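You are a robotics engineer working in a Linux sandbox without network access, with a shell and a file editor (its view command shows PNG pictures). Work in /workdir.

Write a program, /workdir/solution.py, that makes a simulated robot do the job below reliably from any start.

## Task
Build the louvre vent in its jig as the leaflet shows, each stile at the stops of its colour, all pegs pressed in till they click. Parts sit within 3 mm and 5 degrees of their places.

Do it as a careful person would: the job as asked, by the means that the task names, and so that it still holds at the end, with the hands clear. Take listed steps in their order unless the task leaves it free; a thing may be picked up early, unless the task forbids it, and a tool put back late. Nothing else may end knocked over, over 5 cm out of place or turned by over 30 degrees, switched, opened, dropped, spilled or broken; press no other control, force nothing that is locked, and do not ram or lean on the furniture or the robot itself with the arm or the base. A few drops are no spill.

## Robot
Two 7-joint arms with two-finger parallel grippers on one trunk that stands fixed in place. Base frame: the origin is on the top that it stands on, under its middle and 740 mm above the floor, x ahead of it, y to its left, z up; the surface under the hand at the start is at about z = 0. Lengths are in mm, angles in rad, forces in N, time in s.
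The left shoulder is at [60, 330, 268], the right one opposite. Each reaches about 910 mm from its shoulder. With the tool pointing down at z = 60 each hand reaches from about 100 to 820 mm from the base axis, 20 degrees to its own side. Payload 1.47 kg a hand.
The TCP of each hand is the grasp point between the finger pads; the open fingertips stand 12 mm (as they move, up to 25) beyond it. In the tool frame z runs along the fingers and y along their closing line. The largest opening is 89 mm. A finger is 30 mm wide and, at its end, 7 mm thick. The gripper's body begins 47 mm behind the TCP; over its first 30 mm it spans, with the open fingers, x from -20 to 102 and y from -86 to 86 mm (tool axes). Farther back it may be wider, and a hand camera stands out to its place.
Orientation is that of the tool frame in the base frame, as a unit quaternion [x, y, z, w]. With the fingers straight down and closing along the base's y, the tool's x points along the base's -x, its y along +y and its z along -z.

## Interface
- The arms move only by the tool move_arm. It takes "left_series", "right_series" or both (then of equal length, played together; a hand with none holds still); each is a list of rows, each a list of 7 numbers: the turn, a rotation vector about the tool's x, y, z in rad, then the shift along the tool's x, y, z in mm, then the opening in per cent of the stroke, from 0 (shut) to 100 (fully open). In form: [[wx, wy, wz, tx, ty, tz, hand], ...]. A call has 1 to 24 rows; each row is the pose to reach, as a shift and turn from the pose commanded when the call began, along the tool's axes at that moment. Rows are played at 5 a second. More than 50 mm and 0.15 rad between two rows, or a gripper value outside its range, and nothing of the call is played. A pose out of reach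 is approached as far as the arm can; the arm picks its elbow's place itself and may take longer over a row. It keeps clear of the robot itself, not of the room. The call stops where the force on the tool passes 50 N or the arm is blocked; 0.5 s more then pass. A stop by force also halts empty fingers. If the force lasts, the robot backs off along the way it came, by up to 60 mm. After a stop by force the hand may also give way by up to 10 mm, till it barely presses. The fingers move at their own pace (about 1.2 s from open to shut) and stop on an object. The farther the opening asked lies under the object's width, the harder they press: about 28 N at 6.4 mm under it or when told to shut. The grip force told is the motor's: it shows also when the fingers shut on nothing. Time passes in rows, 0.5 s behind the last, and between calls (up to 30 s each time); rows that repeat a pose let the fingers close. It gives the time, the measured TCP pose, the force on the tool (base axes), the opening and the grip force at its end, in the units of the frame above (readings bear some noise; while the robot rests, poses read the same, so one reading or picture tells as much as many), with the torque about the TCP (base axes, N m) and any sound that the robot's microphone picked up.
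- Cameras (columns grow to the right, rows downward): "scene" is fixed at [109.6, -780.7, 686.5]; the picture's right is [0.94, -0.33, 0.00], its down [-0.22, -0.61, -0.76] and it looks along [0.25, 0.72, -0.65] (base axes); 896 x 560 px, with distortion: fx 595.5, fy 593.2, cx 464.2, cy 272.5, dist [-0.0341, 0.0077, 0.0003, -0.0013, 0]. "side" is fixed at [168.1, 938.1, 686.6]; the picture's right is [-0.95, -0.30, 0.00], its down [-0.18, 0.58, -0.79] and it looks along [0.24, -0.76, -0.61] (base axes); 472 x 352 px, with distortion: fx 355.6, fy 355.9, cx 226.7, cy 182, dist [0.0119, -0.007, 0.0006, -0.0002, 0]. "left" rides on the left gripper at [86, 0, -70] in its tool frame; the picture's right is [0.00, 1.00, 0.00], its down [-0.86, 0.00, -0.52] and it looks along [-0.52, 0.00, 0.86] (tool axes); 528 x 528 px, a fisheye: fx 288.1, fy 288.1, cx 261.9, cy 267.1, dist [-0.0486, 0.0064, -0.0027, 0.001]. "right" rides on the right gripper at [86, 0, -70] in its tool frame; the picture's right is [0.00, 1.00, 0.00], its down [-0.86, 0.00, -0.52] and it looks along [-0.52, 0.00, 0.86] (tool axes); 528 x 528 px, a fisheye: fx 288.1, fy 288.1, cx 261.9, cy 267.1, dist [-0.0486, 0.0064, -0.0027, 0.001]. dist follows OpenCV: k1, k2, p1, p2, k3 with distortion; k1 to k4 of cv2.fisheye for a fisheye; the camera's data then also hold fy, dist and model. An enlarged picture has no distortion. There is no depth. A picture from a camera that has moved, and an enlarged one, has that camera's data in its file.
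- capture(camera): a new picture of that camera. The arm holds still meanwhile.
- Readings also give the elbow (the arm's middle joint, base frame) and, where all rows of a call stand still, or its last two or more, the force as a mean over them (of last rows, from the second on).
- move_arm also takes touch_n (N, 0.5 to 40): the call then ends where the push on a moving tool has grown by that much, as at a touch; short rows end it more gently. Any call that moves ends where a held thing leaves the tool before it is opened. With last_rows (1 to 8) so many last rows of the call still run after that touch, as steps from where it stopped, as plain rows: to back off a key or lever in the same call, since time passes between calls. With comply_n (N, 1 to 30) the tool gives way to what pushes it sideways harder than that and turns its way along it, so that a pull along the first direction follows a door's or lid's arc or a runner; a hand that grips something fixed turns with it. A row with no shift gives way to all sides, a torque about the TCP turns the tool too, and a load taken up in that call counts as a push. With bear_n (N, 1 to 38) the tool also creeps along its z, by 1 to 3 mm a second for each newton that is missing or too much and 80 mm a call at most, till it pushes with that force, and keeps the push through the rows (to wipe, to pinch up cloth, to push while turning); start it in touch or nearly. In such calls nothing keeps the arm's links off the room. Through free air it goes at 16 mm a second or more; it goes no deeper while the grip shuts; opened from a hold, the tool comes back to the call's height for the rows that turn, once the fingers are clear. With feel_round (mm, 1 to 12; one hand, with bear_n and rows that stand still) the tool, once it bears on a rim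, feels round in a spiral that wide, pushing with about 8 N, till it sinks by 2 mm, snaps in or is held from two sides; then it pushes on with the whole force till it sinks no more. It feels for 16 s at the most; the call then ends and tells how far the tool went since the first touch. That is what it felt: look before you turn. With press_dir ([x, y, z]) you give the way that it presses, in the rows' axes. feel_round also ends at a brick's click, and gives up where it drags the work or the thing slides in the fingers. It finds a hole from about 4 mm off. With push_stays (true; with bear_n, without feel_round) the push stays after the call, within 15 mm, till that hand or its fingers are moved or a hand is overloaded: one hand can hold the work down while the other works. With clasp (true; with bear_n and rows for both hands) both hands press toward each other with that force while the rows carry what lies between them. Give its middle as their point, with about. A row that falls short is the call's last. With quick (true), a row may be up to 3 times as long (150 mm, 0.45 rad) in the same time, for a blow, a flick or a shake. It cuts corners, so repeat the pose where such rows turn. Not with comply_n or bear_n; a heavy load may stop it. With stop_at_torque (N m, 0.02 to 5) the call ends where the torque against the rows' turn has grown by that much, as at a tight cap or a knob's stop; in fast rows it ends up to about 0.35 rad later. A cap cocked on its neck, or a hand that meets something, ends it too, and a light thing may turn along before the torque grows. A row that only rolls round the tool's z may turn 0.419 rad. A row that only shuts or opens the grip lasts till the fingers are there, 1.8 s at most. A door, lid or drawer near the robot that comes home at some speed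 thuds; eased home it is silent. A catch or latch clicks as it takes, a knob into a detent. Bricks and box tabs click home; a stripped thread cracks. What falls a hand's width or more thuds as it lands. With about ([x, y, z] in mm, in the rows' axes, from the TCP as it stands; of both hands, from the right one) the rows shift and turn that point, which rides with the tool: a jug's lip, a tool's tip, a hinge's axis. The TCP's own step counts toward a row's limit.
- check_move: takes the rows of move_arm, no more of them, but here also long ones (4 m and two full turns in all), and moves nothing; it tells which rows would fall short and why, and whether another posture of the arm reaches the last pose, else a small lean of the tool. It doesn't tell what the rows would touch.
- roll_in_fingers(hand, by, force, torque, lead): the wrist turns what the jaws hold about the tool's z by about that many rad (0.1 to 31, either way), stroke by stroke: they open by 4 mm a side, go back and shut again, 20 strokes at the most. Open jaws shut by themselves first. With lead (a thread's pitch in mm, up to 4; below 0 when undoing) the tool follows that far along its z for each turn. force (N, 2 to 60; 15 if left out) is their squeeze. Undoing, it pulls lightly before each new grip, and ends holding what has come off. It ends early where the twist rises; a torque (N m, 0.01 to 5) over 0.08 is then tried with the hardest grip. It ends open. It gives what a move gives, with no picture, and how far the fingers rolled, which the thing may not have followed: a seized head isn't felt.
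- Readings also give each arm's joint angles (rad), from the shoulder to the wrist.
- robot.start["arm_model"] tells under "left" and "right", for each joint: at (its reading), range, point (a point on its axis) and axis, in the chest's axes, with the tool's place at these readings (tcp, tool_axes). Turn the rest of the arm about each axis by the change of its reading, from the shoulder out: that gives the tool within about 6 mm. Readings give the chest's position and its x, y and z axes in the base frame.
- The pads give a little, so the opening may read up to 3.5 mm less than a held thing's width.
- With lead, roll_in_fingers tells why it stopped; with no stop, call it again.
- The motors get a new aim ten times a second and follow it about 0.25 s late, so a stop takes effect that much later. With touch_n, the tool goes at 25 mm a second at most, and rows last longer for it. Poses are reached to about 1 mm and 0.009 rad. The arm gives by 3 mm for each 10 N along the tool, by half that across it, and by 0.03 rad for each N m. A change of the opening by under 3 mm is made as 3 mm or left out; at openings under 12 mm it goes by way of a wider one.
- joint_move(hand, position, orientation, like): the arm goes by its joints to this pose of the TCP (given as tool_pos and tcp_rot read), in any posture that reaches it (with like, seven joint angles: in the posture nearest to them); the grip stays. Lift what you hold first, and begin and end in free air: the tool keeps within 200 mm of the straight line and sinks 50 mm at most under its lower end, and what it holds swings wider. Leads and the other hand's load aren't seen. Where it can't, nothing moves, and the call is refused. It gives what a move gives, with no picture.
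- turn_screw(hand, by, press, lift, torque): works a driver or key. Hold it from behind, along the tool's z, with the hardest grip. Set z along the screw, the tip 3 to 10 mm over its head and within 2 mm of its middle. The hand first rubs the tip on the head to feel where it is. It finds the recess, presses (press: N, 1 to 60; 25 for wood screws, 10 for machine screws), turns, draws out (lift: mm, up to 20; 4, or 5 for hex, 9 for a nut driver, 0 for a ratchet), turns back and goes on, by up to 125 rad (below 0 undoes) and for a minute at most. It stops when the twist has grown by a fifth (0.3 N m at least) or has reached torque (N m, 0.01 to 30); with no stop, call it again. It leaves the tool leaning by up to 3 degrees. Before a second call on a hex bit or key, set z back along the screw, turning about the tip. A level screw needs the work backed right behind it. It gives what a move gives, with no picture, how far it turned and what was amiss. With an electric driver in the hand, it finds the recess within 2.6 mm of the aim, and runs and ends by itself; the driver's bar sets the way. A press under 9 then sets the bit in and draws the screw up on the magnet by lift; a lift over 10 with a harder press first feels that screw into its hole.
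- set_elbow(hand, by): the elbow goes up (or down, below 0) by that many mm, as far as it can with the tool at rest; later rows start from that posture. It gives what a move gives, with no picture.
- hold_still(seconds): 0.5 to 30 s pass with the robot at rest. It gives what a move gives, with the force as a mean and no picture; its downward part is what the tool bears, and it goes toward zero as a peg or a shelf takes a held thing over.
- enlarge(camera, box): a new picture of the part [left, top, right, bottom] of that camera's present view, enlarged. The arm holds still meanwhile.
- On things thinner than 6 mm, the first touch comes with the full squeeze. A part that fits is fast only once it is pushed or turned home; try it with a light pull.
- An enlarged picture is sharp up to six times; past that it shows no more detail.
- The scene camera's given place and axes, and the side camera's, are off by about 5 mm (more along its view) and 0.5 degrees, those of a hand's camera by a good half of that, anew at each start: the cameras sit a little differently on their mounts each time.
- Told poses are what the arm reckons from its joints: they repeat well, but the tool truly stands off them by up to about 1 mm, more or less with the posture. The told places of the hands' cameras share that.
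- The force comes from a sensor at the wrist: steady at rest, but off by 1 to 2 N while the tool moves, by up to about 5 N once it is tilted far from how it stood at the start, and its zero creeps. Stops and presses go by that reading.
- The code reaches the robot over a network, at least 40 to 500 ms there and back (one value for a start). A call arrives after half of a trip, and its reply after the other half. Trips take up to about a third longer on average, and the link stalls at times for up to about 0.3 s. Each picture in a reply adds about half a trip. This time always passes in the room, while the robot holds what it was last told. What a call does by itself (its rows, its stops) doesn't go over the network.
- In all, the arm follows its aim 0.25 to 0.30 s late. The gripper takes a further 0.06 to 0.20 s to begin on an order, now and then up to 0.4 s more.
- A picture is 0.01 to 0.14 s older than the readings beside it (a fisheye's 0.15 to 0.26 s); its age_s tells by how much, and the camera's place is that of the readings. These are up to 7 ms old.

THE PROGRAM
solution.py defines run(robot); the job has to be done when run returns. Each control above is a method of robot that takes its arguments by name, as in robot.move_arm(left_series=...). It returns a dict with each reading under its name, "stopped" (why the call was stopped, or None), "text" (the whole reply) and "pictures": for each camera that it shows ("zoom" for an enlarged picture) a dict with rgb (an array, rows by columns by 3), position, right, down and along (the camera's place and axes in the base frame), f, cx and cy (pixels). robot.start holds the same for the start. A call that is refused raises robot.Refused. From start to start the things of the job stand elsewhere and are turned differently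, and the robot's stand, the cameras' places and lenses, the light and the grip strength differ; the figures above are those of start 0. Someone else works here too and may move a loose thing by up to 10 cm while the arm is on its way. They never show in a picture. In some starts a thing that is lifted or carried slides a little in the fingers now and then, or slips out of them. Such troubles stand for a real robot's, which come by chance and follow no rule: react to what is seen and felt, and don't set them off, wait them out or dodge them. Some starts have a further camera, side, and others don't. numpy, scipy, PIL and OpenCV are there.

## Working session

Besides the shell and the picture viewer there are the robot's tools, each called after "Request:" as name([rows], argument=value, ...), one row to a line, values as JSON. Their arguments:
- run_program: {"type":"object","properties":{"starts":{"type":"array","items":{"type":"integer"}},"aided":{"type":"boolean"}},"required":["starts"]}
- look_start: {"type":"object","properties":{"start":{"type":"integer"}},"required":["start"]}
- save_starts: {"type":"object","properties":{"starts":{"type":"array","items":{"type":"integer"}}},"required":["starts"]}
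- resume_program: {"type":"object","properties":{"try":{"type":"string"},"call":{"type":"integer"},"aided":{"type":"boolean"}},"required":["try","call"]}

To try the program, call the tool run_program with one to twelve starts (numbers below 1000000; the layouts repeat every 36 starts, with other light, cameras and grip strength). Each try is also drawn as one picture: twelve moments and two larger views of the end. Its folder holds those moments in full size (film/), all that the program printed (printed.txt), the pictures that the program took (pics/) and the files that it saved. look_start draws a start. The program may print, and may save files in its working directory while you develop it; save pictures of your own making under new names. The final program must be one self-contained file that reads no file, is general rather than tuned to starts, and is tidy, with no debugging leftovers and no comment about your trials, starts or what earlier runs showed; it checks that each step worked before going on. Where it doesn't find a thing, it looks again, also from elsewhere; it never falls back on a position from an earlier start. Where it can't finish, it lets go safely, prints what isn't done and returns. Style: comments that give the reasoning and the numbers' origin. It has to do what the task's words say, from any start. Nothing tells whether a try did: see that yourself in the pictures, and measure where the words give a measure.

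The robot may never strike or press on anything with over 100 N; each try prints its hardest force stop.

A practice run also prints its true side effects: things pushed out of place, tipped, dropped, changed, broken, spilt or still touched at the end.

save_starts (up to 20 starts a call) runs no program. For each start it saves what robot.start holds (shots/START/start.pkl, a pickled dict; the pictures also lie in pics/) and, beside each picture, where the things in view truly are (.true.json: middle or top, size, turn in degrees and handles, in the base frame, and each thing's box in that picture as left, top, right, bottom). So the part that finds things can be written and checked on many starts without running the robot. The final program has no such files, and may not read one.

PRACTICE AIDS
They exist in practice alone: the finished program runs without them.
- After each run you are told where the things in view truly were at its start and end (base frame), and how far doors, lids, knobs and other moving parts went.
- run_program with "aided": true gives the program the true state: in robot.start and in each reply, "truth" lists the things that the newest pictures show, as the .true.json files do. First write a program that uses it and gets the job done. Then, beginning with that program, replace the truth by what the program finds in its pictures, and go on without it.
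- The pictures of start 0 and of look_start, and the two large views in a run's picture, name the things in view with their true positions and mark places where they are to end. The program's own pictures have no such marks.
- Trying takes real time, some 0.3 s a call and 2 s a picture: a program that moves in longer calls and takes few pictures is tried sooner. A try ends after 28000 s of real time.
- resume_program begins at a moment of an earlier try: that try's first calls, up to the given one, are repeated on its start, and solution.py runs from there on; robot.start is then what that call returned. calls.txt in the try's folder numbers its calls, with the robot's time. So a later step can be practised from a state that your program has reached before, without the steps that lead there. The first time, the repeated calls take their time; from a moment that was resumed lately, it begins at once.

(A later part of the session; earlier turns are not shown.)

View /tmp/m.png

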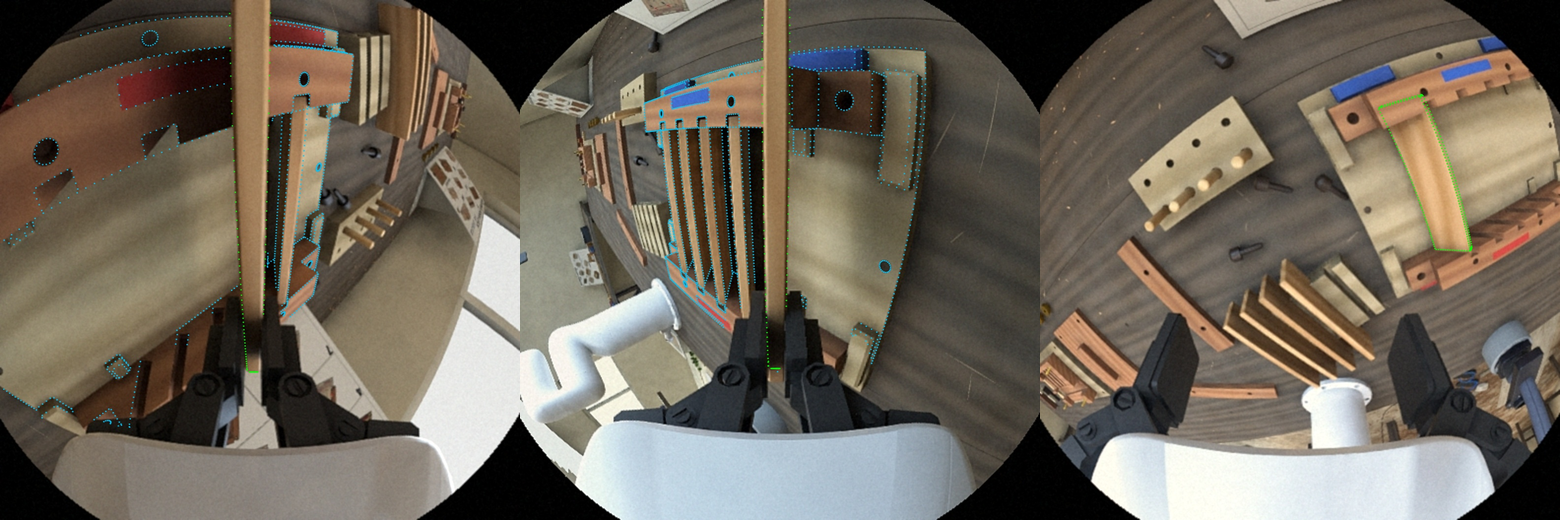

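```bash
cd /workdir; wc -l src/*.py; cat src/a_head.py src/e_arm.py
```

```text
    93 src/a_head.py
   338 src/b0_shape.py
   181 src/c_vision.py
   140 src/d_find.py
   194 src/e_arm.py
   559 src/f_bench.py
   707 src/g_steps.py
    12 src/h_run.py
  2224 total
"""Builds the louvre vent in its jig."""
import contextlib
import functools
import itertools
from collections import Counter, namedtuple

import cv2
import numpy as np
from scipy import ndimage, optimize
from scipy.spatial.transform import Rotation

# ---------------------------------------------------------------------------------------------
# Poses: 4 x 4 matrices in mm, in the base frame unless said otherwise
# ---------------------------------------------------------------------------------------------

EX, EY, EZ = np.eye(3)


def pose(position=(0, 0, 0), rotation=np.eye(3)):
    matrix = np.eye(4)
    matrix[:3, :3] = rotation
    matrix[:3, 3] = position
    return matrix


def shift(x=0.0, y=0.0, z=0.0):
    return pose((x, y, z))


def turn(axis, angle=1.0):
    return pose(rotation=cv2.Rodrigues(np.asarray(axis, float) * angle)[0])


def flat(x, y, z, yaw):
    return shift(x, y, z) @ turn(EZ, yaw)


def inv(matrix):
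    return np.linalg.inv(matrix)


def apply(matrix, points):
    return np.asarray(points, float) @ matrix[:3, :3].T + matrix[:3, 3]


def rotvec(matrix):
    return Rotation.from_matrix(matrix[:3, :3]).as_rotvec()


def from_six(six):
    """The pose of a rotation vector and a shift, in the order of a row of move_arm."""
    return shift(*six[3:]) @ turn(six[:3])


def to_six(matrix):
    return np.r_[rotvec(matrix), matrix[:3, 3]]


def yaw_of(matrix):
    return np.arctan2(matrix[1, 0], matrix[0, 0])


def wrap(angle):
    return (angle + np.pi) % (2 * np.pi) - np.pi


def unit(vector):
    return vector / np.maximum(np.linalg.norm(vector, axis=-1, keepdims=True), 1e-9)


def apart(a, b):
    return np.linalg.norm(a[:3, 3] - b[:3, 3])


def angle_apart(a, b):
    return np.linalg.norm(rotvec(inv(a) @ b))


DOWN = turn(EY, np.pi)          # the tool with its fingers down and its camera toward -x
HALF_TURN = turn(EZ, np.pi)


class Trouble(Exception):
    """A step did not work."""


class Stuck(Exception):
    """There is nothing left to try."""


class Gone(Trouble):
    """A thing was moved, or it fell. That is no fault of the arm or the grip that was chosen."""


# ---------------------------------------------------------------------------------------------
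# One arm. It takes and gives poses in the jig's frame, once it has been told where that is.
# ---------------------------------------------------------------------------------------------

class Arm:
    WRIST = 220.0       # the wrist lies about this far behind the TCP
    GIVE = np.array([0.15, 0.15, 0.3])      # mm for each newton, along the tool's axes

    def __init__(self, robot, side):
        self.robot, self.side = robot, side
        self.origin, self.mount = np.eye(4), np.eye(4)
        self.clicks = 0
        self.read(robot.start)
        self.aim, self.trust, self.opening = self.told, 1, self.gap
        chest = pose(robot.start["chest position"], np.array(robot.start["chest axes"]).T)
        model = robot.start["arm_model"][side]
        self.told_shoulder = apply(chest, model["point"][1])
        self.told_neighbour = apply(chest, robot.start["arm_model"]["left" if side == "right" else "right"]["point"][1])
        self.sense = float(np.sign(model["axis"][0][2]))        # one arm is the other's mirror image
        picture = robot.start["pictures"][side]
        self.tint = bench_tint(picture["rgb"])
        self.first_view = self.view_of(picture)
        self.camera = inv(self.told) @ self.first_view.told
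        self.load = self.grip = None        # the thing in the fingers, and the tool's pose in it
        self.width = 0.0                    # what the opening read when it was gripped
        self.taken_from = None

    def read(self, reply):
        def reading(name):
            return np.array(reply[f"{self.side}_{name}"], float)

        self.told = pose(reading("tool_pos"), Rotation.from_quat(reading("tcp_rot")).as_matrix())
        self.force, self.gap, self.elbow = reading("force"), float(reading("finger_gap")), reading("elbow")
        self.joints = reading("joint angles")
        self.stopped, self.fell_short = reply["stopped"], "out of reach" in reply["text"]
        self.clicks += any(sound in str(reply.get("heard")) for sound in ("snap", "click"))

    @property
    def tool(self):
        return inv(self.origin) @ self.told

    @property
    def aimed(self):
        return inv(self.origin) @ self.aim

    @property
    def shoulder(self):
        return apply(inv(self.origin), self.told_shoulder)

    def posture(self, tool):
        """The tool's lean, its yaw, the last joint's twist, and the wrist as seen from the shoulder.

        The last joint ends where the camera points back at the shoulder, so the yaw is counted
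        on from the opposite side: a way between two such yaws never passes that end.
        """
        fingers = tool[:3, 2]
        lean = unit(np.cross(-EZ, fingers)) * np.arccos(np.clip(-fingers[2], -1, 1))
        wrist = tool[:3, 3] - self.WRIST * fingers - self.shoulder
        outward = np.arctan2(wrist[1], wrist[0]) - np.pi
        twist = wrap(yaw_of(turn(-lean) @ tool @ DOWN) - outward)
        return lean, outward + twist, twist, wrist

    def strain(self, tool):
        """How awkward a pose is: 0 in the middle of the arm's ranges, infinite well outside."""
        _, _, twist, wrist = self.posture(tool)
        out, far = np.hypot(*wrist[:2]), np.linalg.norm(wrist)
        spot = apply(self.origin, wrist + self.shoulder)[:2]
        near = min(np.linalg.norm(spot - self.told_neighbour[:2]), np.linalg.norm(spot) + 70)
        # check_move finds an upright tool in reach from about 190 to 710 mm off the shoulder. It
        # keeps the wrist some 200 mm from the other shoulder, and 130 from the pole between them.
        if out < 172 or far > 745 or abs(twist) > 2.9 or near < 200:
            return np.inf
        return (max(0, 250 - out) / 30 + max(0, 210 - out) / 10 + max(0, far - 520) / 50
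                + max(0, abs(twist) - 2) * 3 + abs(twist) / 10 + max(0, 290 - near) / 20)

    def blend(self, start, end, part):
        """The pose that part of the way (0 to 1) from start to end."""
        (lean0, yaw0), (lean1, yaw1) = self.posture(start)[:2], self.posture(end)[:2]
        return (pose(start[:3, 3] + part * (end[:3, 3] - start[:3, 3])) @ turn(lean0 + part * (lean1 - lean0))
                @ turn(EZ, yaw0 + part * (yaw1 - yaw0)) @ DOWN)

    def between(self, poses, stride, swing):
        """Poses from the first to the last, by way of the others, at most stride mm and swing rad apart."""
        path = []
        for start, end in zip(poses, poses[1:]):
            (lean0, yaw0), (lean1, yaw1) = self.posture(start)[:2], self.posture(end)[:2]
            angle = np.hypot(np.linalg.norm(lean1 - lean0) * 1.3, yaw1 - yaw0)
            count = int(np.ceil(max(apart(start, end) / stride, angle / swing, 1)))
            path += [self.blend(start, end, (k + 1) / count) for k in range(count)]
        return path

    def rows(self, path):
        rows, last = [], np.zeros(3)
        for tool in path:
            spin, way = np.split(to_six(inv(self.aimed) @ tool), 2)
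            # Past half a turn a rotation vector flips, and the arm would read that as turning back.
            last = min(spin, spin - 2 * np.pi * unit(spin), key=lambda vector: np.linalg.norm(vector - last))
            rows.append([*last.tolist(), *way.tolist(), min(100.0, self.opening / FULL_GAP * 100)])
        return {self.side + "_series": rows}

    def detour(self, start, end):
        """Half way between two poses, but 380 mm from the shoulder: clear of the arm's own foot."""
        hub = self.blend(start, end, 0.5)
        out = hub[:2, 3] - self.shoulder[:2]
        return shift(*(380 * unit(out) - out)) @ hub

    def can_follow(self, poses):
        path = self.between([self.aimed, *poses], 2000, 1.2)
        try:
            return "fall short" not in self.robot.check_move(**self.rows(path))["text"]
        except self.robot.Refused:
            return False

    def reaches(self, poses):
        """Whether the arm gets to the first pose, straight or round about, and on through the others."""
        return self.can_follow(poses) or self.can_follow([self.detour(self.aimed, poses[0]), *poses])

    def move(self, *poses, opening=None, stride=40.0, **how):
        """Go through the poses. False if a touch, a force or the end of its reach stopped the arm."""
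        self.opening = self.opening if opening is None else float(opening)
        path = self.between([self.aimed, *poses], stride, 0.12)
        for first in range(0, len(path), 24):
            part = path[first:first + 24]
            self.read(self.robot.move_arm(**self.rows(part), **how))
            # Rows count from the last aim, which is not told. It is known as long as moves run
            # to their end; after a stop it is guessed from the pose and the force. Each pose
            # reached in free air then refines it: their mean evens out the joints' coarse steps.
            self.aim = self.origin @ part[-1]
            if self.stopped or "bear_n" in how:
                self.aim, self.trust = self.told @ shift(*(-self.GIVE * (self.force @ self.told[:3, :3]))), 0
            elif self.fell_short or (apart(self.aim, self.told) > 4 and np.linalg.norm(self.force) < 6):
                self.fell_short |= apart(self.aim, self.told) > 8
                self.aim, self.trust = self.told, 0
            elif np.linalg.norm(self.force) < 3 and not how:
                self.trust = min(self.trust + 1, 6)
                self.aim = self.aim @ from_six(to_six(inv(self.aim) @ self.told) / self.trust)
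            if self.load and self.gap < self.width - 3:
                raise Gone(f"the {self.load.shape.name} slipped out of the fingers")
            if self.stopped or self.fell_short:
                return False
        return True

    def set_gap(self, opening):
        self.move(self.aimed, opening=opening)

    def raise_elbow(self):
        """Turns of the tool drag the elbow aside and down, until joints come to their ends."""
        wrist = apply(self.told, (0, 0, -self.WRIST)) - self.told_shoulder
        elbow = self.elbow - self.told_shoulder
        if abs(unit(np.cross(EZ, wrist)) @ unit(elbow - unit(wrist) * (unit(wrist) @ elbow))) > 0.35:
            self.read(self.robot.set_elbow(hand=self.side, by=250))

    def sweep(self, *poses, opening=None):
        """A long move. A swinging arm leaves its elbow behind, where it may meet the room, so
        the elbow is raised each time the wrist has gone about half a radian round the shoulder."""
        path, part = self.between([self.aimed, *poses], 40, 0.12), []
        for tool in path:
            part.append(tool)
            start, end = self.posture(self.aimed)[3][:2], self.posture(tool)[3][:2]
            if tool is path[-1] or np.linalg.norm(end - start) > 0.45 * np.linalg.norm(start):
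                if not self.move(*part, opening=opening):
                    return
                self.raise_elbow()
                part = []

    @property
    def wound(self):
        """The upper arm has rolled over. The joints then work near their ends."""
        return abs(self.joints[2]) > 2

    def unwind(self):
        """Bring the joints to the middle of their ranges, with the tool where it is, high up."""
        _, _, twist, wrist = self.posture(self.tool)
        like = [self.sense * float(np.arctan2(wrist[1], wrist[0])), 0, 0, 2.0, 0, 1.5, self.sense * float(twist)]
        self.read(self.robot.joint_move(hand=self.side, position=self.told[:3, 3].tolist(), like=like,
                                        orientation=Rotation.from_matrix(self.told[:3, :3]).as_quat().tolist()))
        self.aim, self.trust = self.told, 0

    def view_of(self, picture):
        fingers = [(self.tool @ middle, half + 1.0) for middle, half in hand_boxes(self.gap)[:8]]
        return View(picture, inv(self.origin), self.mount, fingers, self.tint)

    def look(self, points=None):
        """A new picture; an enlarged one of the points, if some are given."""
        if points is None:
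            return self.view_of(self.robot.capture(camera=self.side)["pictures"][self.side])
        pixels = self.first_view.project(apply(inv(self.tool @ self.camera), points))
        width = self.first_view.rgb.shape[1]
        half = np.clip(np.ptp(pixels, axis=0).max() / 2 + 15, width / 12, width / 3)
        middle = np.clip((pixels.min(0) + pixels.max(0)) / 2, half + 1, width - half - 1)
        frame = np.round(np.r_[middle - half, middle + half]).astype(int).tolist()
        return self.view_of(self.robot.enlarge(camera=self.side, box=frame)["pictures"]["zoom"])
```

```bash
cd /workdir; cat src/f_bench.py
```

```text
# ---------------------------------------------------------------------------------------------
# The bench: what stands on it, and how a hand gets about without touching it
# ---------------------------------------------------------------------------------------------

class Thing:
    def __init__(self, shape, place, fixed=False):
        self.shape, self.place = shape, place
        self.fixed = fixed      # part of the room, or already in its place in the vent
        self.clicked = False
        self.views = []         # of a thing that rests at an unknown height and tilt: where it was found

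    @property
    def middle(self):
        return apply(self.place, self.shape.middle)

    @property
    def top(self):
        """The level of the face that is up; at its middle, if the thing is tilted."""
        return self.middle[2] + ((self.shape.body(1e4) - self.shape.middle) @ upward(self.place)).max()

    @property
    def standing(self):
        return self.place[2, 2] > 0.9

    def solids(self, grow=0.0):
        return self.shape.solids(self.place, grow)


# How a thing can rest: its pose but for x, y and yaw, the height of its top, and the share of its
# edges that a true find shows (look-alikes stay below it).
Rest = namedtuple("Rest", "pose top share")
RESTS = {
    RED_STILE: [Rest(np.eye(4), 40, 0.6)],
    BLUE_STILE: [Rest(np.eye(4), 40, 0.6)],
    RAIL: [Rest(np.eye(4), 40, 0.62)],
    SLAT: [Rest(shift(z=30), 52, 0.55)],
    BLOCK: [Rest(np.eye(4), BLOCK_TOP, 0.6)],
    BEAD: [Rest(np.eye(4), 12, 0.65)],
    CORNER_PEG: [Rest(shift(z=5) @ turn(EY, np.pi / 2) @ shift(z=-27), 5, 0.52)],
    BUTTON_PEG: [Rest(shift(7, 0, 7.85) @ turn(EY, np.radians(79)) @ shift(z=-26), 6, 0.52),    # on tip and head
                 Rest(shift(7, 0, 8) @ turn(EY, np.pi / 2) @ shift(z=-26), 8, 0.52)],           # on its head's side
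}


def rolled(shape, half_height, quarters):
    return Rest(shift(z=half_height) @ turn(EX, quarters * np.pi / 2) @ shift(z=-shape.middle[2]), 2 * half_height, 0.58)


FALLEN = {shape: rests[:1] for shape, rests in RESTS.items()}       # how it can rest after a fall
FALLEN[SLAT] = [rolled(SLAT, 4, 1), Rest(shift(z=18), 40, 0.58)]
FALLEN[RAIL] += [rolled(RAIL, 15, 1), rolled(RAIL, 20, 2)]
for stile in (RED_STILE, BLUE_STILE):
    FALLEN[stile] += [rolled(stile, 16, 1), rolled(stile, 16, -1), rolled(stile, 20, 2)]
LEVELS = (0, PLATE, 24, 38, FRAME_TOP, FRAME_TOP + 12)      # tops that a part may fall on
SURE = 0.8      # the mark of a fallen thing that is plainly seen; look-alikes stay well below it
KIT = {RED_STILE: 1, BLUE_STILE: 1, RAIL: 2, SLAT: 5, BLOCK: 1, BEAD: 2, CORNER_PEG: 4, BUTTON_PEG: 4}


def in_axes_of(place, turns, shifts):
    """A spread that is given about and along the bench's axes, in the axes of a thing."""
    mix = place[:3, :3].T ** 2
    return np.sqrt(np.r_[mix @ np.square(turns), mix @ np.square(shifts)])


class Bench:
    def __init__(self, robot):
        self.both = [Arm(robot, side) for side in ("right", "left")]
        self.arms = self.both           # those that can work at the jig
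        self.back = np.inf              # the hands keep in front of this x
        self.active = None
        self.things = []

    def all(self, shape, fixed=None):
        return [thing for thing in self.things if thing.shape is shape and fixed in (None, thing.fixed)]

    def solids(self, *but, seen=np.eye(4)):
        """The boxes of all things but some, for what they hide. seen is where the jig appears."""
        return [(seen @ middle, half) for thing in self.things if thing not in but and thing.shape is not POST
                for middle, half in thing.solids(-0.25)]

    # ----- Getting about

    def room(self, tool, gap, but=None, load=()):
        """How far the hand, and the boxes that it carries, stay from all other things."""
        boxes = [*hand_boxes(gap), *load]
        middles = np.array([(tool @ middle)[:3, 3] for middle, _ in boxes])
        spans = np.array([np.abs((tool @ middle)[:3, :3]) @ half for middle, half in boxes])
        heights = (middles - spans)[:, 2]
        if heights[:4].min() < -1:      # the fingers may come down to the bench itself, within its error
            return heights.min()
        room = min(60, heights[4:].min(), self.back - (middles + spans)[:, 0].max())
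        for thing in self.things:
            if thing is not but and np.linalg.norm(thing.place[:3, 3] - tool[:3, 3]) < thing.shape.radius + 330:
                centre = apply(inv(tool), thing.place[:3, 3])[None]
                near = [one for one in (load if thing.shape is POST else boxes)
                        if distances(centre, [one])[0] < thing.shape.radius + room]
                if near:
                    room = min(room, distances(apply(inv(tool) @ thing.place, thing.shape.skin), near).min())
                if near and room < 12:      # a finger's corner may point between the skin's points
                    room = min(room, distances(apply(tool, finger_corners(gap)), thing.solids()).min())
        return room

    def peg_routes(self, arm, goal, load):
        """A peg that slips out must neither fall between the slats nor roll far. So it is carried
        round the vent, not over it, and as low as things allow."""
        def tip(tool):
            return (tool @ inv(arm.grip))[:3, 3]

        parts, lines = np.linspace(0, 1, 20), []
        ring = [(x, y) for x in (-140, 140) for y in (-165, 165, tip(goal)[1])]
        for vias in itertools.chain(*(itertools.permutations(ring, count) for count in range(3))):
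            corners = np.array([tip(arm.aimed)[:2], *vias, tip(goal)[:2]])
            marks = np.r_[0, np.cumsum(np.linalg.norm(np.diff(corners, axis=0), axis=1))]
            line = np.array([np.interp(parts * marks[-1], marks, values) for values in corners.T]).T
            over_vent = ramp((np.abs(line) - (107, 132)).max(1), 25, -25).mean()
            lines.append((marks[-1] * (1 + 6 * over_vent), len(lines), line))
        turning = [arm.blend(arm.aimed, goal, part) for part in parts]
        for _, _, line in sorted(lines)[:3]:
            level = [pose((*spot, 0) - tip(tool)) @ tool for spot, tool in zip(line, turning)]
            heights = [next((z for z in range(25, 200, 15) if self.room(shift(z=z) @ tool, arm.gap, arm.load, load) >= 20),
                            np.inf) for tool in level]
            if max(heights) < np.inf:
                way = [shift(z=z) @ tool for z, tool in zip(ndimage.maximum_filter1d(heights, 3), level)]
                if max(map(arm.strain, way)) < np.inf:
                    yield way + [goal]

    def routes(self, arm, goal, gap):
        """Ways up, across and down: first the low ones that keep 25 mm from everything, then the freest."""
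        load = arm.load.shape.solids(inv(arm.grip)) if arm.load else ()
        start, tight = arm.aimed, []
        if apart(start, goal) < 12 and angle_apart(start, goal) < 0.1:
            yield [goal]
        if arm.load and isinstance(arm.load.shape, Peg):
            yield from self.peg_routes(arm, goal, load)
        for height, round_about in itertools.product((110, 140, 170, 230, 340), (False, True)):
            way = [shift(z=max(0, height - end[2, 3])) @ end for end in (start, goal)]
            if round_about:
                way.insert(1, arm.detour(*way))
            steps = arm.between(way, 35, 0.3)[:-1]
            room = min([self.room(tool, gap, arm.load, load) for tool in steps], default=60)
            cramped = min([np.hypot(*arm.posture(tool)[3][:2]) for tool in steps], default=200) < 172
            way = [tool for tool in way if apart(tool, start) > 1 and apart(tool, goal) > 1] + [goal]
            if room >= 25 and not cramped:
                yield way
            else:
                tight.append((min(room, 25) - 10 * cramped, -len(tight), way))
        tight.sort(reverse=True)
        yield from (way for room, _, way in tight if room >= min(8, tight[0][0]))

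    def travel(self, arm, goal, opening=None):
        self.use(arm)
        for _ in range(3):
            routes = self.routes(arm, goal, max(arm.gap, opening or 0))
            first = next(routes)
            way = next(filter(arm.can_follow, itertools.chain([first], routes)), first)
            arm.sweep(*way, goal, opening=opening)      # the last pose twice, to come to rest
            if arm.stopped:
                raise Trouble(f"the {arm.side} hand was stopped on its way: {arm.stopped}")
            arm.raise_elbow()
            if apart(arm.tool, goal) < 2.5 and angle_apart(arm.tool, goal) < 0.03:
                return
        raise Trouble(f"the {arm.side} hand fell short of its aim")

    def park(self, arm):
        """Out to the arm's own side, 330 mm up: higher than the leaflets, clear of the other arm."""
        bearing = 1.0 if arm.side == "left" else -1.0
        goal = inv(arm.origin) @ flat(*arm.told_shoulder[:2], 330, bearing) @ shift(330) @ HALF_TURN @ DOWN
        for _ in range(3):
            if apart(arm.tool, goal) > 20:
                routes = self.routes(arm, goal, arm.gap)
                first = next(routes)
                arm.sweep(*next(filter(arm.can_follow, itertools.chain([first], routes)), first))
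                arm.raise_elbow()

    def use(self, arm):
        """One arm works at a time."""
        if arm is not self.active:
            for other in self.both:
                if other is not arm:
                    self.park(other)
            self.active = arm

    def view_pose(self, arm, point, distance, yaw, slant):
        """The camera looks at the point from that far, slant rad off the plumb line."""
        tool = turn(EZ, yaw) @ turn(EY, np.arctan2(-arm.camera[0, 2], arm.camera[2, 2]) - slant) @ DOWN
        return pose(point - distance * (tool @ arm.camera)[:3, 2] - (tool @ arm.camera)[:3, 3]) @ tool

    def look_over(self, point, height):
        """Bring a camera over a point, or as near to that as a hand gets. Returns its arm, or None."""
        options = []
        for arm, yaw, back in itertools.product(self.arms, np.arange(12) * np.pi / 6, (0, 70, 140, 210)):
            spot = point[:2] + back * unit(arm.shoulder[:2] + (380, 0) - point[:2])
            # The hand hides what lies far toward the fingers, so the point is kept 12 degrees
            # from the camera's plumb line.
            tool = flat(*spot, height + CAMERA_AT[2], yaw) @ shift(CAMERA_AT[0] - 0.2 * height) @ DOWN
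            cost = arm.strain(tool) + back / 25 + 2.5 * (arm is not self.active) + angle_apart(arm.tool, tool) / 4
            options.append((cost, len(options), arm, tool))
        for cost, _, arm, tool in sorted(options):
            if cost < np.inf and self.room(tool, FULL_GAP) > 25:
                self.use(arm)
                if arm.reaches([tool]):
                    with contextlib.suppress(Trouble):      # a view from short of it will do
                        self.travel(arm, tool, FULL_GAP)
                    return arm
        return None

    # ----- The jig, and each camera's calibration on it

    def jig_views(self):
        """The pictures from the start, then new ones from high up, near and far from each shoulder."""
        for arm in self.arms:
            yield arm.first_view
        for arm, (x, y) in itertools.product(self.arms, ((340, -200), (340, 100), (480, -100))):
            side = 1 if arm.side == "left" else -1
            self.travel(arm, flat(*(arm.shoulder[:2] + (x, y * side)), 380, np.pi) @ DOWN, FULL_GAP)
            yield arm.look()

    def find_jig(self):
        """From here on, all poses are in the jig's frame."""
        for view in self.jig_views():
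            plan = Plan(view, view.eye + 100 * view.frame[:3, 2], 420, PLATE, 2.0)
            for guess in itertools.islice(plan.search(JIG, np.eye(4), 0.04), 2):
                guess = max(guess, guess @ HALF_TURN, key=lambda place: plan.looks_like(JIG, place, np.mean))
                place, share = fit([view], JIG, guess, [0.005, 0.005, 0.04, 5, 5, 4], 5)
                if share > 0.55 and plan.looks_like(JIG, place, np.mean) > 0.3:
                    origin = flat(*place[:2, 3], 0, yaw_of(place))
                    for arm in self.arms:
                        arm.origin = origin
                    feet = [(0, 0)] + [arm.told_shoulder[:2] for arm in self.arms]
                    self.things = [Thing(JIG, np.eye(4), True)]
                    self.things += [Thing(POST, inv(origin) @ shift(*foot), True) for foot in feet]
                    return
        raise Trouble("the jig was not found")

    def find_leaflet(self):
        """It is the one tall thing near the work. Until it is found, the hands stay above it."""
        for spot in ((60, 0), (100, -150), (100, 150)):
            arm = self.look_over(np.array(spot, float), 420)
            if arm is None:
                continue
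            view = arm.look()
            plan = Plan(view, (150, spot[1]), 400, 0, 3.0)
            for guess in itertools.islice(plan.search(LEAFLET, np.eye(4), 0.03), 3):
                place, share = fit([view], LEAFLET, guess, [0.002, 0.03, 0.04, 20, 20, 1], 18)
                if share > 0.78:
                    self.things.append(Thing(LEAFLET, place, True))
                    self.back = place[0, 3] + LEAFLET_FOOT      # a wall stands somewhere behind it
                    return
        raise Trouble("the leaflet was not found")

    def calibrate(self, arm):
        """The camera's true place on the hand, and the jig's in this arm's reckoning.

        The jig is measured from several sides and slants. Only the right camera place makes all
        these measurements agree. False if the arm does not get to enough of these views.
        """
        outward = np.arctan2(*-arm.shoulder[1::-1]) + np.pi
        cameras, jigs = [], []
        for twist, slant in ((1.7, 0.15), (1.7, 0.85), (0, 0.55), (0, 0.1), (-1.7, 0.15), (-1.7, 0.85)):
            tools = [self.view_pose(arm, PLATE * EZ + np.r_[out * unit(-arm.shoulder[:2]), 0], 270, outward + twist, slant)
                     for out in (0, 50, -50, 100)]
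            tool = min(tools, key=arm.strain)
            if arm.strain(tool) == np.inf or self.room(tool, FULL_GAP) < 25:
                continue
            self.use(arm)
            if not arm.reaches([tool]):
                continue
            self.travel(arm, tool, FULL_GAP)
            view, others = arm.look(), self.solids(*self.all(JIG))
            place, _ = fit([view], JIG, np.eye(4), [0.02] * 3 + [8] * 3, 10, others)
            place, share = fit([view], JIG, place, [0.02] * 3 + [8] * 3, 2, others)
            if share > 0.45:
                cameras.append(view.told)
                jigs.append(inv(view.frame) @ place)
        if len(jigs) < 4:
            return False

        def misses(twelve):
            mount, origin = from_six(twelve[:6]), arm.origin @ from_six(twelve[6:])
            errors = [to_six(inv(origin) @ camera @ mount @ jig) / ([0.002] * 3 + [0.4] * 3)
< truncated lines 282-341 >
...         guesses = (thing for thing in itertools.islice(guesses, 60)
                       if not hidden(np.array([[*thing.middle[:2], rest.top]]), view.eye, known)[0])
            finds = []
            for thing in itertools.islice(guesses, KIT[shape] + 4):
                thing.place, share = self.measure(view, thing, 2.0 if small else 5.0)
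                looks = plan.looks_like(shape, thing.place)
                in_sight = view.sees(apply(thing.place, shape.skin)).mean()
                note("cand", shape.name, thing.middle, share, looks, in_sight) if share > 0.4 and looks > 0.1 else 0
                if share > (0.42 if small else rest.share) and looks > 0.25 and in_sight > 0.85 and thing.middle[0] < self.back:
                    finds.append((share + looks / 4, len(finds), thing))
            for _, _, thing in sorted(finds, reverse=True):
                if len(self.all(shape)) == KIT[shape] or self.overlaps(shape, thing.place):
                    continue
                if small:
                    # A peg is only some 30 pixels long, and shadows pass for one. Enlarged, they don't.
                    close = self.look_at(arm, thing)
                    thing.place, share = self.measure(close, thing, 1.5, widely=True)
                    note("close", thing.middle, share)
                    show(close, [thing], "close")
                    if share < rest.share or self.overlaps(shape, thing.place):
                        continue
                self.things.append(thing)

    def fallen_guesses(self, view, shape, centre):
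        """The likeliest poses for each way in which the shape can rest, at each level."""
        small, known = isinstance(shape, Peg), [(middle, half + 2) for middle, half in self.solids()]
        for rest, level in itertools.product(FALLEN[shape], LEVELS):
            plan = Plan(view, centre, 150 + shape.radius, level + rest.top, 1.25 if small else 2.0)
            places = itertools.islice(plan.search(shape, shift(z=level) @ rest.pose, 0.13 if small else 0.04), 30)
            yield from itertools.islice((place for place in places if not hidden(
                np.array([[*apply(place, shape.middle)[:2], plan.z + 3]]), view.eye, known)[0]),
                1 + KIT[shape] - len(self.all(shape)))

    def settle(self, thing):
        """Fit a long thing to all its views: one view leaves open how high it lies and how it is
        tilted. So it is lifted and swung about its top, again and again while that helps."""
        share, others = 0.0, self.solids()
        rolls = (0.4, 0.8) if thing.shape is SLAT else (0.4,)
        for _ in range(4):
            ray, along = unit(thing.middle - thing.views[-1].eye), thing.place[:3, 0]
            top = pose((*thing.middle[:2], thing.top))
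            swings = [0.15 * np.cross(EZ, along), *np.outer(rolls, along)]
            guesses = [pose(far * ray) @ top @ turn(swing) @ inv(top) @ thing.place
                       for swing in [0 * along, *swings, *np.negative(swings)] for far in (0, 9, -9)]
            spread = in_axes_of(thing.place, (0.2, 0.2, 0.06), (6, 6, 10))
            thing.place = best_fit(thing.views, thing.shape, guesses, spread, 6.0, others)[0]
            before, (thing.place, share) = share, fit(thing.views, thing.shape, thing.place, spread, 3.0, others)
            if not max(before + 0.03, 0.3) < share < 0.75:
                break

    def known_edges(self, view):
        """The edges of all known things in a view: their points, pixels, tangents, and how well they show."""
        edges = [(np.zeros((0, 3)), np.zeros((0, 2)), np.zeros((0, 2)), np.zeros(0))]
        for thing in self.things:
            points, pixels, tangents, scale, _ = drawn_edges(view, thing.shape, thing.place, self.solids(thing))
            edges.append((apply(thing.place, points), pixels, tangents, edge_marks(view, pixels, tangents, scale)))
        return [np.concatenate(column) for column in zip(*edges)]

    def own_share(self, view, thing, known):
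        """The share of a find's edges that show. Edges that belong to known things count for
        little. Those that show where it should hide them count against it, as do ends out of sight."""
        points, known_pixels, known_tangents, known_marks = known
        _, pixels, tangents, scale, lengthwise = drawn_edges(view, thing.shape, thing.place, self.solids(thing))
        marks = edge_marks(view, pixels, tangents, np.maximum(0.25 * scale, 1.0))
        ways = (known_pixels - pixels[:, None]) / scale[:, None, None]
        along, across = (np.abs(np.einsum("ikc,ic->ik", ways, axis)) for axis in (tangents, tangents[:, ::-1] * (1, -1)))
        borrowed = ((across < 1.3) & (along < 2.5) & (np.abs(tangents @ known_tangents.T) > 0.97)).any(1)
        through = known_marks[hidden(points, view.eye, thing.solids(-1.5))]
        share = share_of(np.where(borrowed, np.minimum(marks, 0.35), marks), lengthwise)
        share *= 1 - 0.4 * overshoot(view, thing.shape, thing.place, self.solids(thing))
        unseen = 1 - view.sees(apply(thing.place, thing.shape.body(1e4))).mean()
        return share - 0.6 * np.maximum(through - 0.3, 0).sum() / (len(through) + 8) - 0.4 * unseen

    def search_fallen(self, arm, views, shape, centre, hints):
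        """What may have come to rest anywhere near centre, on its side or on other things, each
        with a mark. hints are poses in a seat or a slot that it may have dropped into."""
        small, view, rough = isinstance(shape, Peg), views[-1], []
        known = [self.known_edges(one) for one in views]
        hints = [hint for hint in hints if view.sees(hint[None, :3, 3])[0]]
        for guess in hints + list(self.fallen_guesses(view, shape, centre)):
            thing = Thing(shape, guess)
            thing.views = [view]
            thing.place, share = self.measure(view, thing, 2.0 if small else 6.0)
            if share > 0.25 and self.could_rest(thing, hints, 12):
                rough.append((self.own_share(view, thing, known[-1]) + self.colour_mark(view, thing) / 3, len(rough), thing))
        finds, tried = [], []
        for _, _, thing in sorted(rough, reverse=True):
            corners = apply(thing.place, shape.body(1e4))
            if len(tried) == 8 or any(np.linalg.norm(corners[:, None] - other, axis=2).min(1).max() < 5 for other in tried):
                continue
            tried.append(corners)
            if small:
                thing.views = [self.look_at(arm, thing)]
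                thing.place, _ = self.measure(thing.views[0], thing, 1.5, widely=True)
                share = self.own_share(thing.views[0], thing, self.known_edges(thing.views[0]))
            else:
                thing.views = list(views)
                self.settle(thing)
                share = np.mean([self.own_share(one, thing, edges) for one, edges in zip(views, known)])
            looks = self.colour_mark(view, thing)
            note("fallen", shape.name, to_six(thing.place), share, looks, self.could_rest(thing, hints, 3.5), self.would_topple(thing))
            if share > 0.35 and looks > 0.2 and self.could_rest(thing, hints, 3.5):
                finds.append((share + looks / 5 - 0.15 * self.would_topple(thing), thing))
        return finds

    def colour_mark(self, view, thing):
        if isinstance(thing.shape, Peg) and thing.standing:
            return 0.5      # its colours do not show from above
        plan = Plan(view, thing.middle, thing.shape.radius + 40, thing.top, 1.25 if isinstance(thing.shape, Peg) else 2.0)
        # Only its tag tells one stile from the other, so none of its colours may be amiss.
        return plan.looks_like(thing.shape, thing.place, min if thing.standing and not thing.shape.symmetric else np.mean)

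    def could_rest(self, thing, hints, slack):
        """Whether the thing is borne by something and sunk into nothing, within slack mm."""
        points, sunk = apply(thing.place, thing.shape.skin), self.overlaps(thing.shape, thing.place, slack)
        if any(apart(thing.place, hint) < 8 and abs(thing.place[:3, 2] @ hint[:3, 2]) > 0.97 for hint in hints):
            # Holes and grooves are not left out of the boxes, so a part in its seat overlaps them.
            return not any(other.shape is thing.shape for other in sunk)
        lowest = points[:, 2].min()
        return not sunk and lowest > -slack and min(lowest, distances(points, self.solids()).min()) < slack

    def would_topple(self, thing):
        """Whether the thing's middle lies clearly outside the points that may bear it."""
        points = apply(thing.place, thing.shape.skin)
        heights = np.minimum(points[:, 2], distances(points, self.solids(thing)))
        feet = points[heights < max(heights.min(), 0) + 3.5, :2].astype(np.float32)
        return cv2.pointPolygonTest(cv2.convexHull(feet), thing.middle[:2].tolist(), True) < -4

    def search_block(self):
        """Which pegs stand in the block's holes."""
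        for block in self.all(BLOCK):
            arm = self.look_over(block.middle, 210)
            view = arm.look(np.vstack([apply(shift(z=z) @ block.place, BLOCK.body(1e4)) for z in (0, 38)]))
            block.place = max((self.measure(view, Thing(BLOCK, block.place @ spin), 4.0, but=block) for spin in (np.eye(4), HALF_TURN)),
                              key=lambda result: result[1])[0]
            top = np.median(view.brightness(apply(block.place, [(x, 0, BLOCK_TOP) for x in BLOCK_HOLES])))
            for x, y in itertools.product(BLOCK_HOLES, (18, -18)):
                foot = block.place @ shift(x, y, BLOCK_FLOOR)
                # A pale peg fills its hole with light; a black one shows by its outline.
                light = np.median(view.brightness(apply(foot, lattice(box(-2, 2, -2, 2, 12, 12), 2)))) / top
                share = fit([view], BUTTON_PEG, foot, [0.03, 0.03, 0, 0.7, 0.7, 0.7], 1.5, block.solids(-0.25))[1]
                shape = CORNER_PEG if y > 0 and light > 0.45 else BUTTON_PEG if share > 0.5 else None
                note("hole", x, y, light, share)
                if shape in self.missing(KIT) and self.overlaps(shape, foot) in ([], [block]):
                    self.things.append(Thing(shape, foot))

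    def missing(self, shapes):
        return [shape for shape in shapes if len(self.all(shape)) < KIT[shape]]

    def survey(self, shapes, near, height, looks):
        """Look over a point, then over the bench round it, until nothing of these shapes is missing."""
        grid = np.array(list(itertools.product((-120, 60, 240), (-440, -250, 0, 250, 440))), float)
        near = np.array(near[:2], float)
        spots = sorted((spot for spot in grid if np.linalg.norm(spot - near) > 60),
                       key=lambda spot: np.linalg.norm(spot - near))
        for spot in [near, *spots][:looks]:
            if not self.missing(shapes):
                break
            arm = self.look_over(spot, height)
            view = arm and arm.look()
            for shape in self.missing(shapes) if arm else ():
                self.search(arm, view, shape, spot, 1.1 * height)

    def find_again(self, lost, hints):
        """Look for a thing that was moved or fell: from above its last place, then from round about."""
        shape, count, small = lost.shape, len(self.all(lost.shape)), isinstance(lost.shape, Peg)
        if small and lost.standing and distances(lost.place[None, :3, 3], [
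                one for block in self.all(BLOCK) for one in block.solids()])[0] < 0:
            # It stood in the block, which may have been moved with all that stands in it.
            self.things = [thing for thing in self.things if thing.shape is not BLOCK
                           and (thing.fixed or not isinstance(thing.shape, Peg) or not thing.standing)]
            self.survey([BLOCK], lost.middle, 300, 5)
            self.search_block()
        views, finds = [], []
        for aside in ((-60, 50), (20, -30), (-70, -110), (70, 110), (-130, 60), (90, -120)):
            if len(self.all(shape)) > count or any(mark > SURE for mark, _ in finds):
                break
            centre = max([(0.6, lost), *finds], key=lambda find: find[0])[1].middle
            arm = self.look_over(centre[:2] + aside, 270)
            if not arm:
                continue
            view = arm.look()
            views = [*views[-1:], view]
            # Whatever moved this thing may have moved its neighbours.
            for thing in [thing for thing in self.things if not thing.fixed and apart(thing.place, lost.place) < 160]:
                if (not (isinstance(thing.shape, Peg) and thing.standing) and thing.shape is not BLOCK
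                        and view.sees(apply(thing.place, thing.shape.skin)).all()
                        and not self.confirm(arm, thing, 3.0, widely=not isinstance(thing.shape, Peg), view=view)):
                    self.things.remove(thing)
                    count -= thing.shape is shape
            for other in self.missing(KIT):
                if other is not shape or small:
                    self.search(arm, view, other, lost.middle, 300)
            # A long part's height takes two views to tell; a peg's shows by its size when enlarged.
            if len(self.all(shape)) <= count and (len(views) > 1 or small):
                finds += self.search_fallen(arm, views, shape, centre, hints)
        if small and len(self.all(shape)) <= count and not any(mark > SURE for mark, _ in finds):
            self.survey([shape], lost.middle, 300, 16)      # it may have rolled a long way
        for mark, thing in sorted(finds, key=lambda find: -find[0]):
            # More than one is missing where the rack was moved; then all of them show equally well.
            if (shape in self.missing(KIT) and (mark > SURE or len(self.all(shape)) <= count)
                    and not any(other.shape is shape for other in self.overlaps(shape, thing.place))):
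                self.things.append(thing)
                show(thing.views[-1], [thing], "fallen")

    def confirm(self, arm, thing, reach, widely=False, view=None, least=0.5):
        """Measure a resting thing from where the hand is. False if it is not there any more."""
        if view is None or isinstance(thing.shape, Peg):
            view = self.look_at(arm, thing)
        place, share = self.measure(view, thing, reach, widely)
        if thing.views:     # they help to place it, but only the new view tells that it is still there
            share = fit([view], thing.shape, place, np.zeros(6), reach, self.solids(thing))[1]
        note("confirm", thing.shape.name, arm.side, share, to_six(inv(thing.place) @ place))
        show(view, [Thing(thing.shape, place)], "take")
        # A pale peg hardly stands out from its block, nor a fallen part from the vent.
        if share > min(least, 0.3 if thing.shape is CORNER_PEG else 0.4 if thing.views else 1):
            thing.place = place
            return True
        return False
```

```bash
cd /workdir; sed -n 278,345p src/f_bench.py; cat src/h_run.py
```

```text
        def misses(twelve):
            mount, origin = from_six(twelve[:6]), arm.origin @ from_six(twelve[6:])
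            errors = [to_six(inv(origin) @ camera @ mount @ jig) / ([0.002] * 3 + [0.4] * 3)
                      for camera, jig in zip(cameras, jigs)]
            return np.concatenate([*errors, twelve[:6] / ([0.006] * 3 + [4] * 3)])

        twelve = np.zeros(12)
        for loss in ("soft_l1", "cauchy"):      # the second all but ignores a view that was misread
            twelve = optimize.least_squares(misses, twelve, x_scale=([0.01] * 3 + [1] * 3) * 2, loss=loss, f_scale=2).x
        arm.mount, arm.origin = from_six(twelve[:6]), arm.origin @ from_six(twelve[6:])
        note("calib", arm.side, len(jigs), twelve[:3] * 1000, twelve[3:6], twelve[6:9] * 1000, twelve[9:], np.abs(misses(np.r_[twelve[:6], np.zeros(6)]))[:-6].reshape(-1, 6).max(1))
        return True

    # ----- The loose parts

    def guesses_for(self, view, thing):
        """Poses near a resting thing's own to start fits from, since a fit may catch a wrong edge."""
        shape = thing.shape
        if not isinstance(shape, Peg):
            return [thing.place @ shift(x, y) for x, y in ((0, 0), (0, 3.5), (0, -3.5), (6, 0), (-6, 0), (0, 7), (0, -7))]
        if thing.standing or thing.views:
            return [thing.place @ shift(x, y) for x, y in itertools.product((0, 2.5, -2.5), repeat=2)]
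        # A lying peg rolls, and its shadow is as dark as itself: it is searched for anew.
        plan, middle = Plan(view, thing.middle, 1.1 * shape.length, thing.middle[2], 0.6), shift(z=shape.length / 2)
        finds = []
        for rest in RESTS[shape]:
            places = itertools.islice(plan.search(shape, rest.pose, 0.07), 4)
            finds += [place @ middle for place in places if apart(place @ middle, thing.place @ middle) < 15][:1]
        if shape is CORNER_PEG:     # its two ends look much alike
            finds += [place @ turn(EX, np.pi) for place in finds]
        return [place @ shift(y=aside) @ turn(EX, swing) @ inv(middle)
                for aside in (0, 1.3, -1.3, 2.6, -2.6) for swing in (0, 0.08, -0.08) for place in finds] or [thing.place]

    def measure(self, view, thing, reach, widely=False, but=None):
        """Fit a resting thing anew. Returns its pose and the share of its edges that were found."""
        spin = min(0.1, reach / thing.shape.radius)
        in_hole = isinstance(thing.shape, Peg) and thing.standing
        tilt, rise = (0.1, 6) if thing.views else (0.05, 2) if in_hole else (0.01, 1)
        spread = in_axes_of(thing.place, (tilt, tilt, spin), (reach, reach, rise))
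        if thing.shape is SLAT and thing.standing and not thing.views:
            spread[[0, 1, 5]] = 0.06, 0, 1.5        # its slot in the rack lets it lean, but holds it level
        guesses = self.guesses_for(view, thing) if widely else [thing.place]
        views = [view] + [other for other in thing.views if other is not view]
        return best_fit(views, thing.shape, guesses, spread, reach, self.solids(thing, but))

    def overlaps(self, shape, place, depth=1.5):
        """The things that this one would be sunk into, with its skin or with its very core."""
        skin, core = apply(place, shape.skin), np.array([middle[:3, 3] for middle, _ in shape.solids(place)])
        return [thing for thing in self.things if (thing.shape, shape) != (RACK, SLAT)
                and ((distances(skin, thing.solids()) < -depth).mean() > 0.03 or distances(core, thing.solids()).min() < -1)]

    def look_at(self, arm, thing):
        if isinstance(thing.shape, Peg):
            return arm.look(apply(thing.place, thing.shape.body(1e4) * 1.3))
        return arm.look()

    def search(self, arm, view, shape, centre, radius):
        """Add to the known things what the view shows of this shape."""
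        small = isinstance(shape, Peg)
        for rest in RESTS[shape]:
            plan, known = Plan(view, centre, radius, rest.top, 1.25 if small else 2.0), self.solids()
            guesses = (Thing(shape, guess) for guess in plan.search(shape, rest.pose, 0.13 if small else 0.04))
            guesses = (thing for thing in itertools.islice(guesses, 60)
                       if not hidden(np.array([[*thing.middle[:2], rest.top]]), view.eye, known)[0])
            finds = []
            for thing in itertools.islice(guesses, KIT[shape] + 4):
                thing.place, share = self.measure(view, thing, 2.0 if small else 5.0)


def run(robot):
    job = Job(robot)
    try:
        for name, step in job.steps():
            job.attempt(name, step)
        print("The vent is built.")
    except Stuck as trouble:
        print(f"Not done: '{name}' and all steps after it, because {trouble}.")
    finally:
        job.finish()
```

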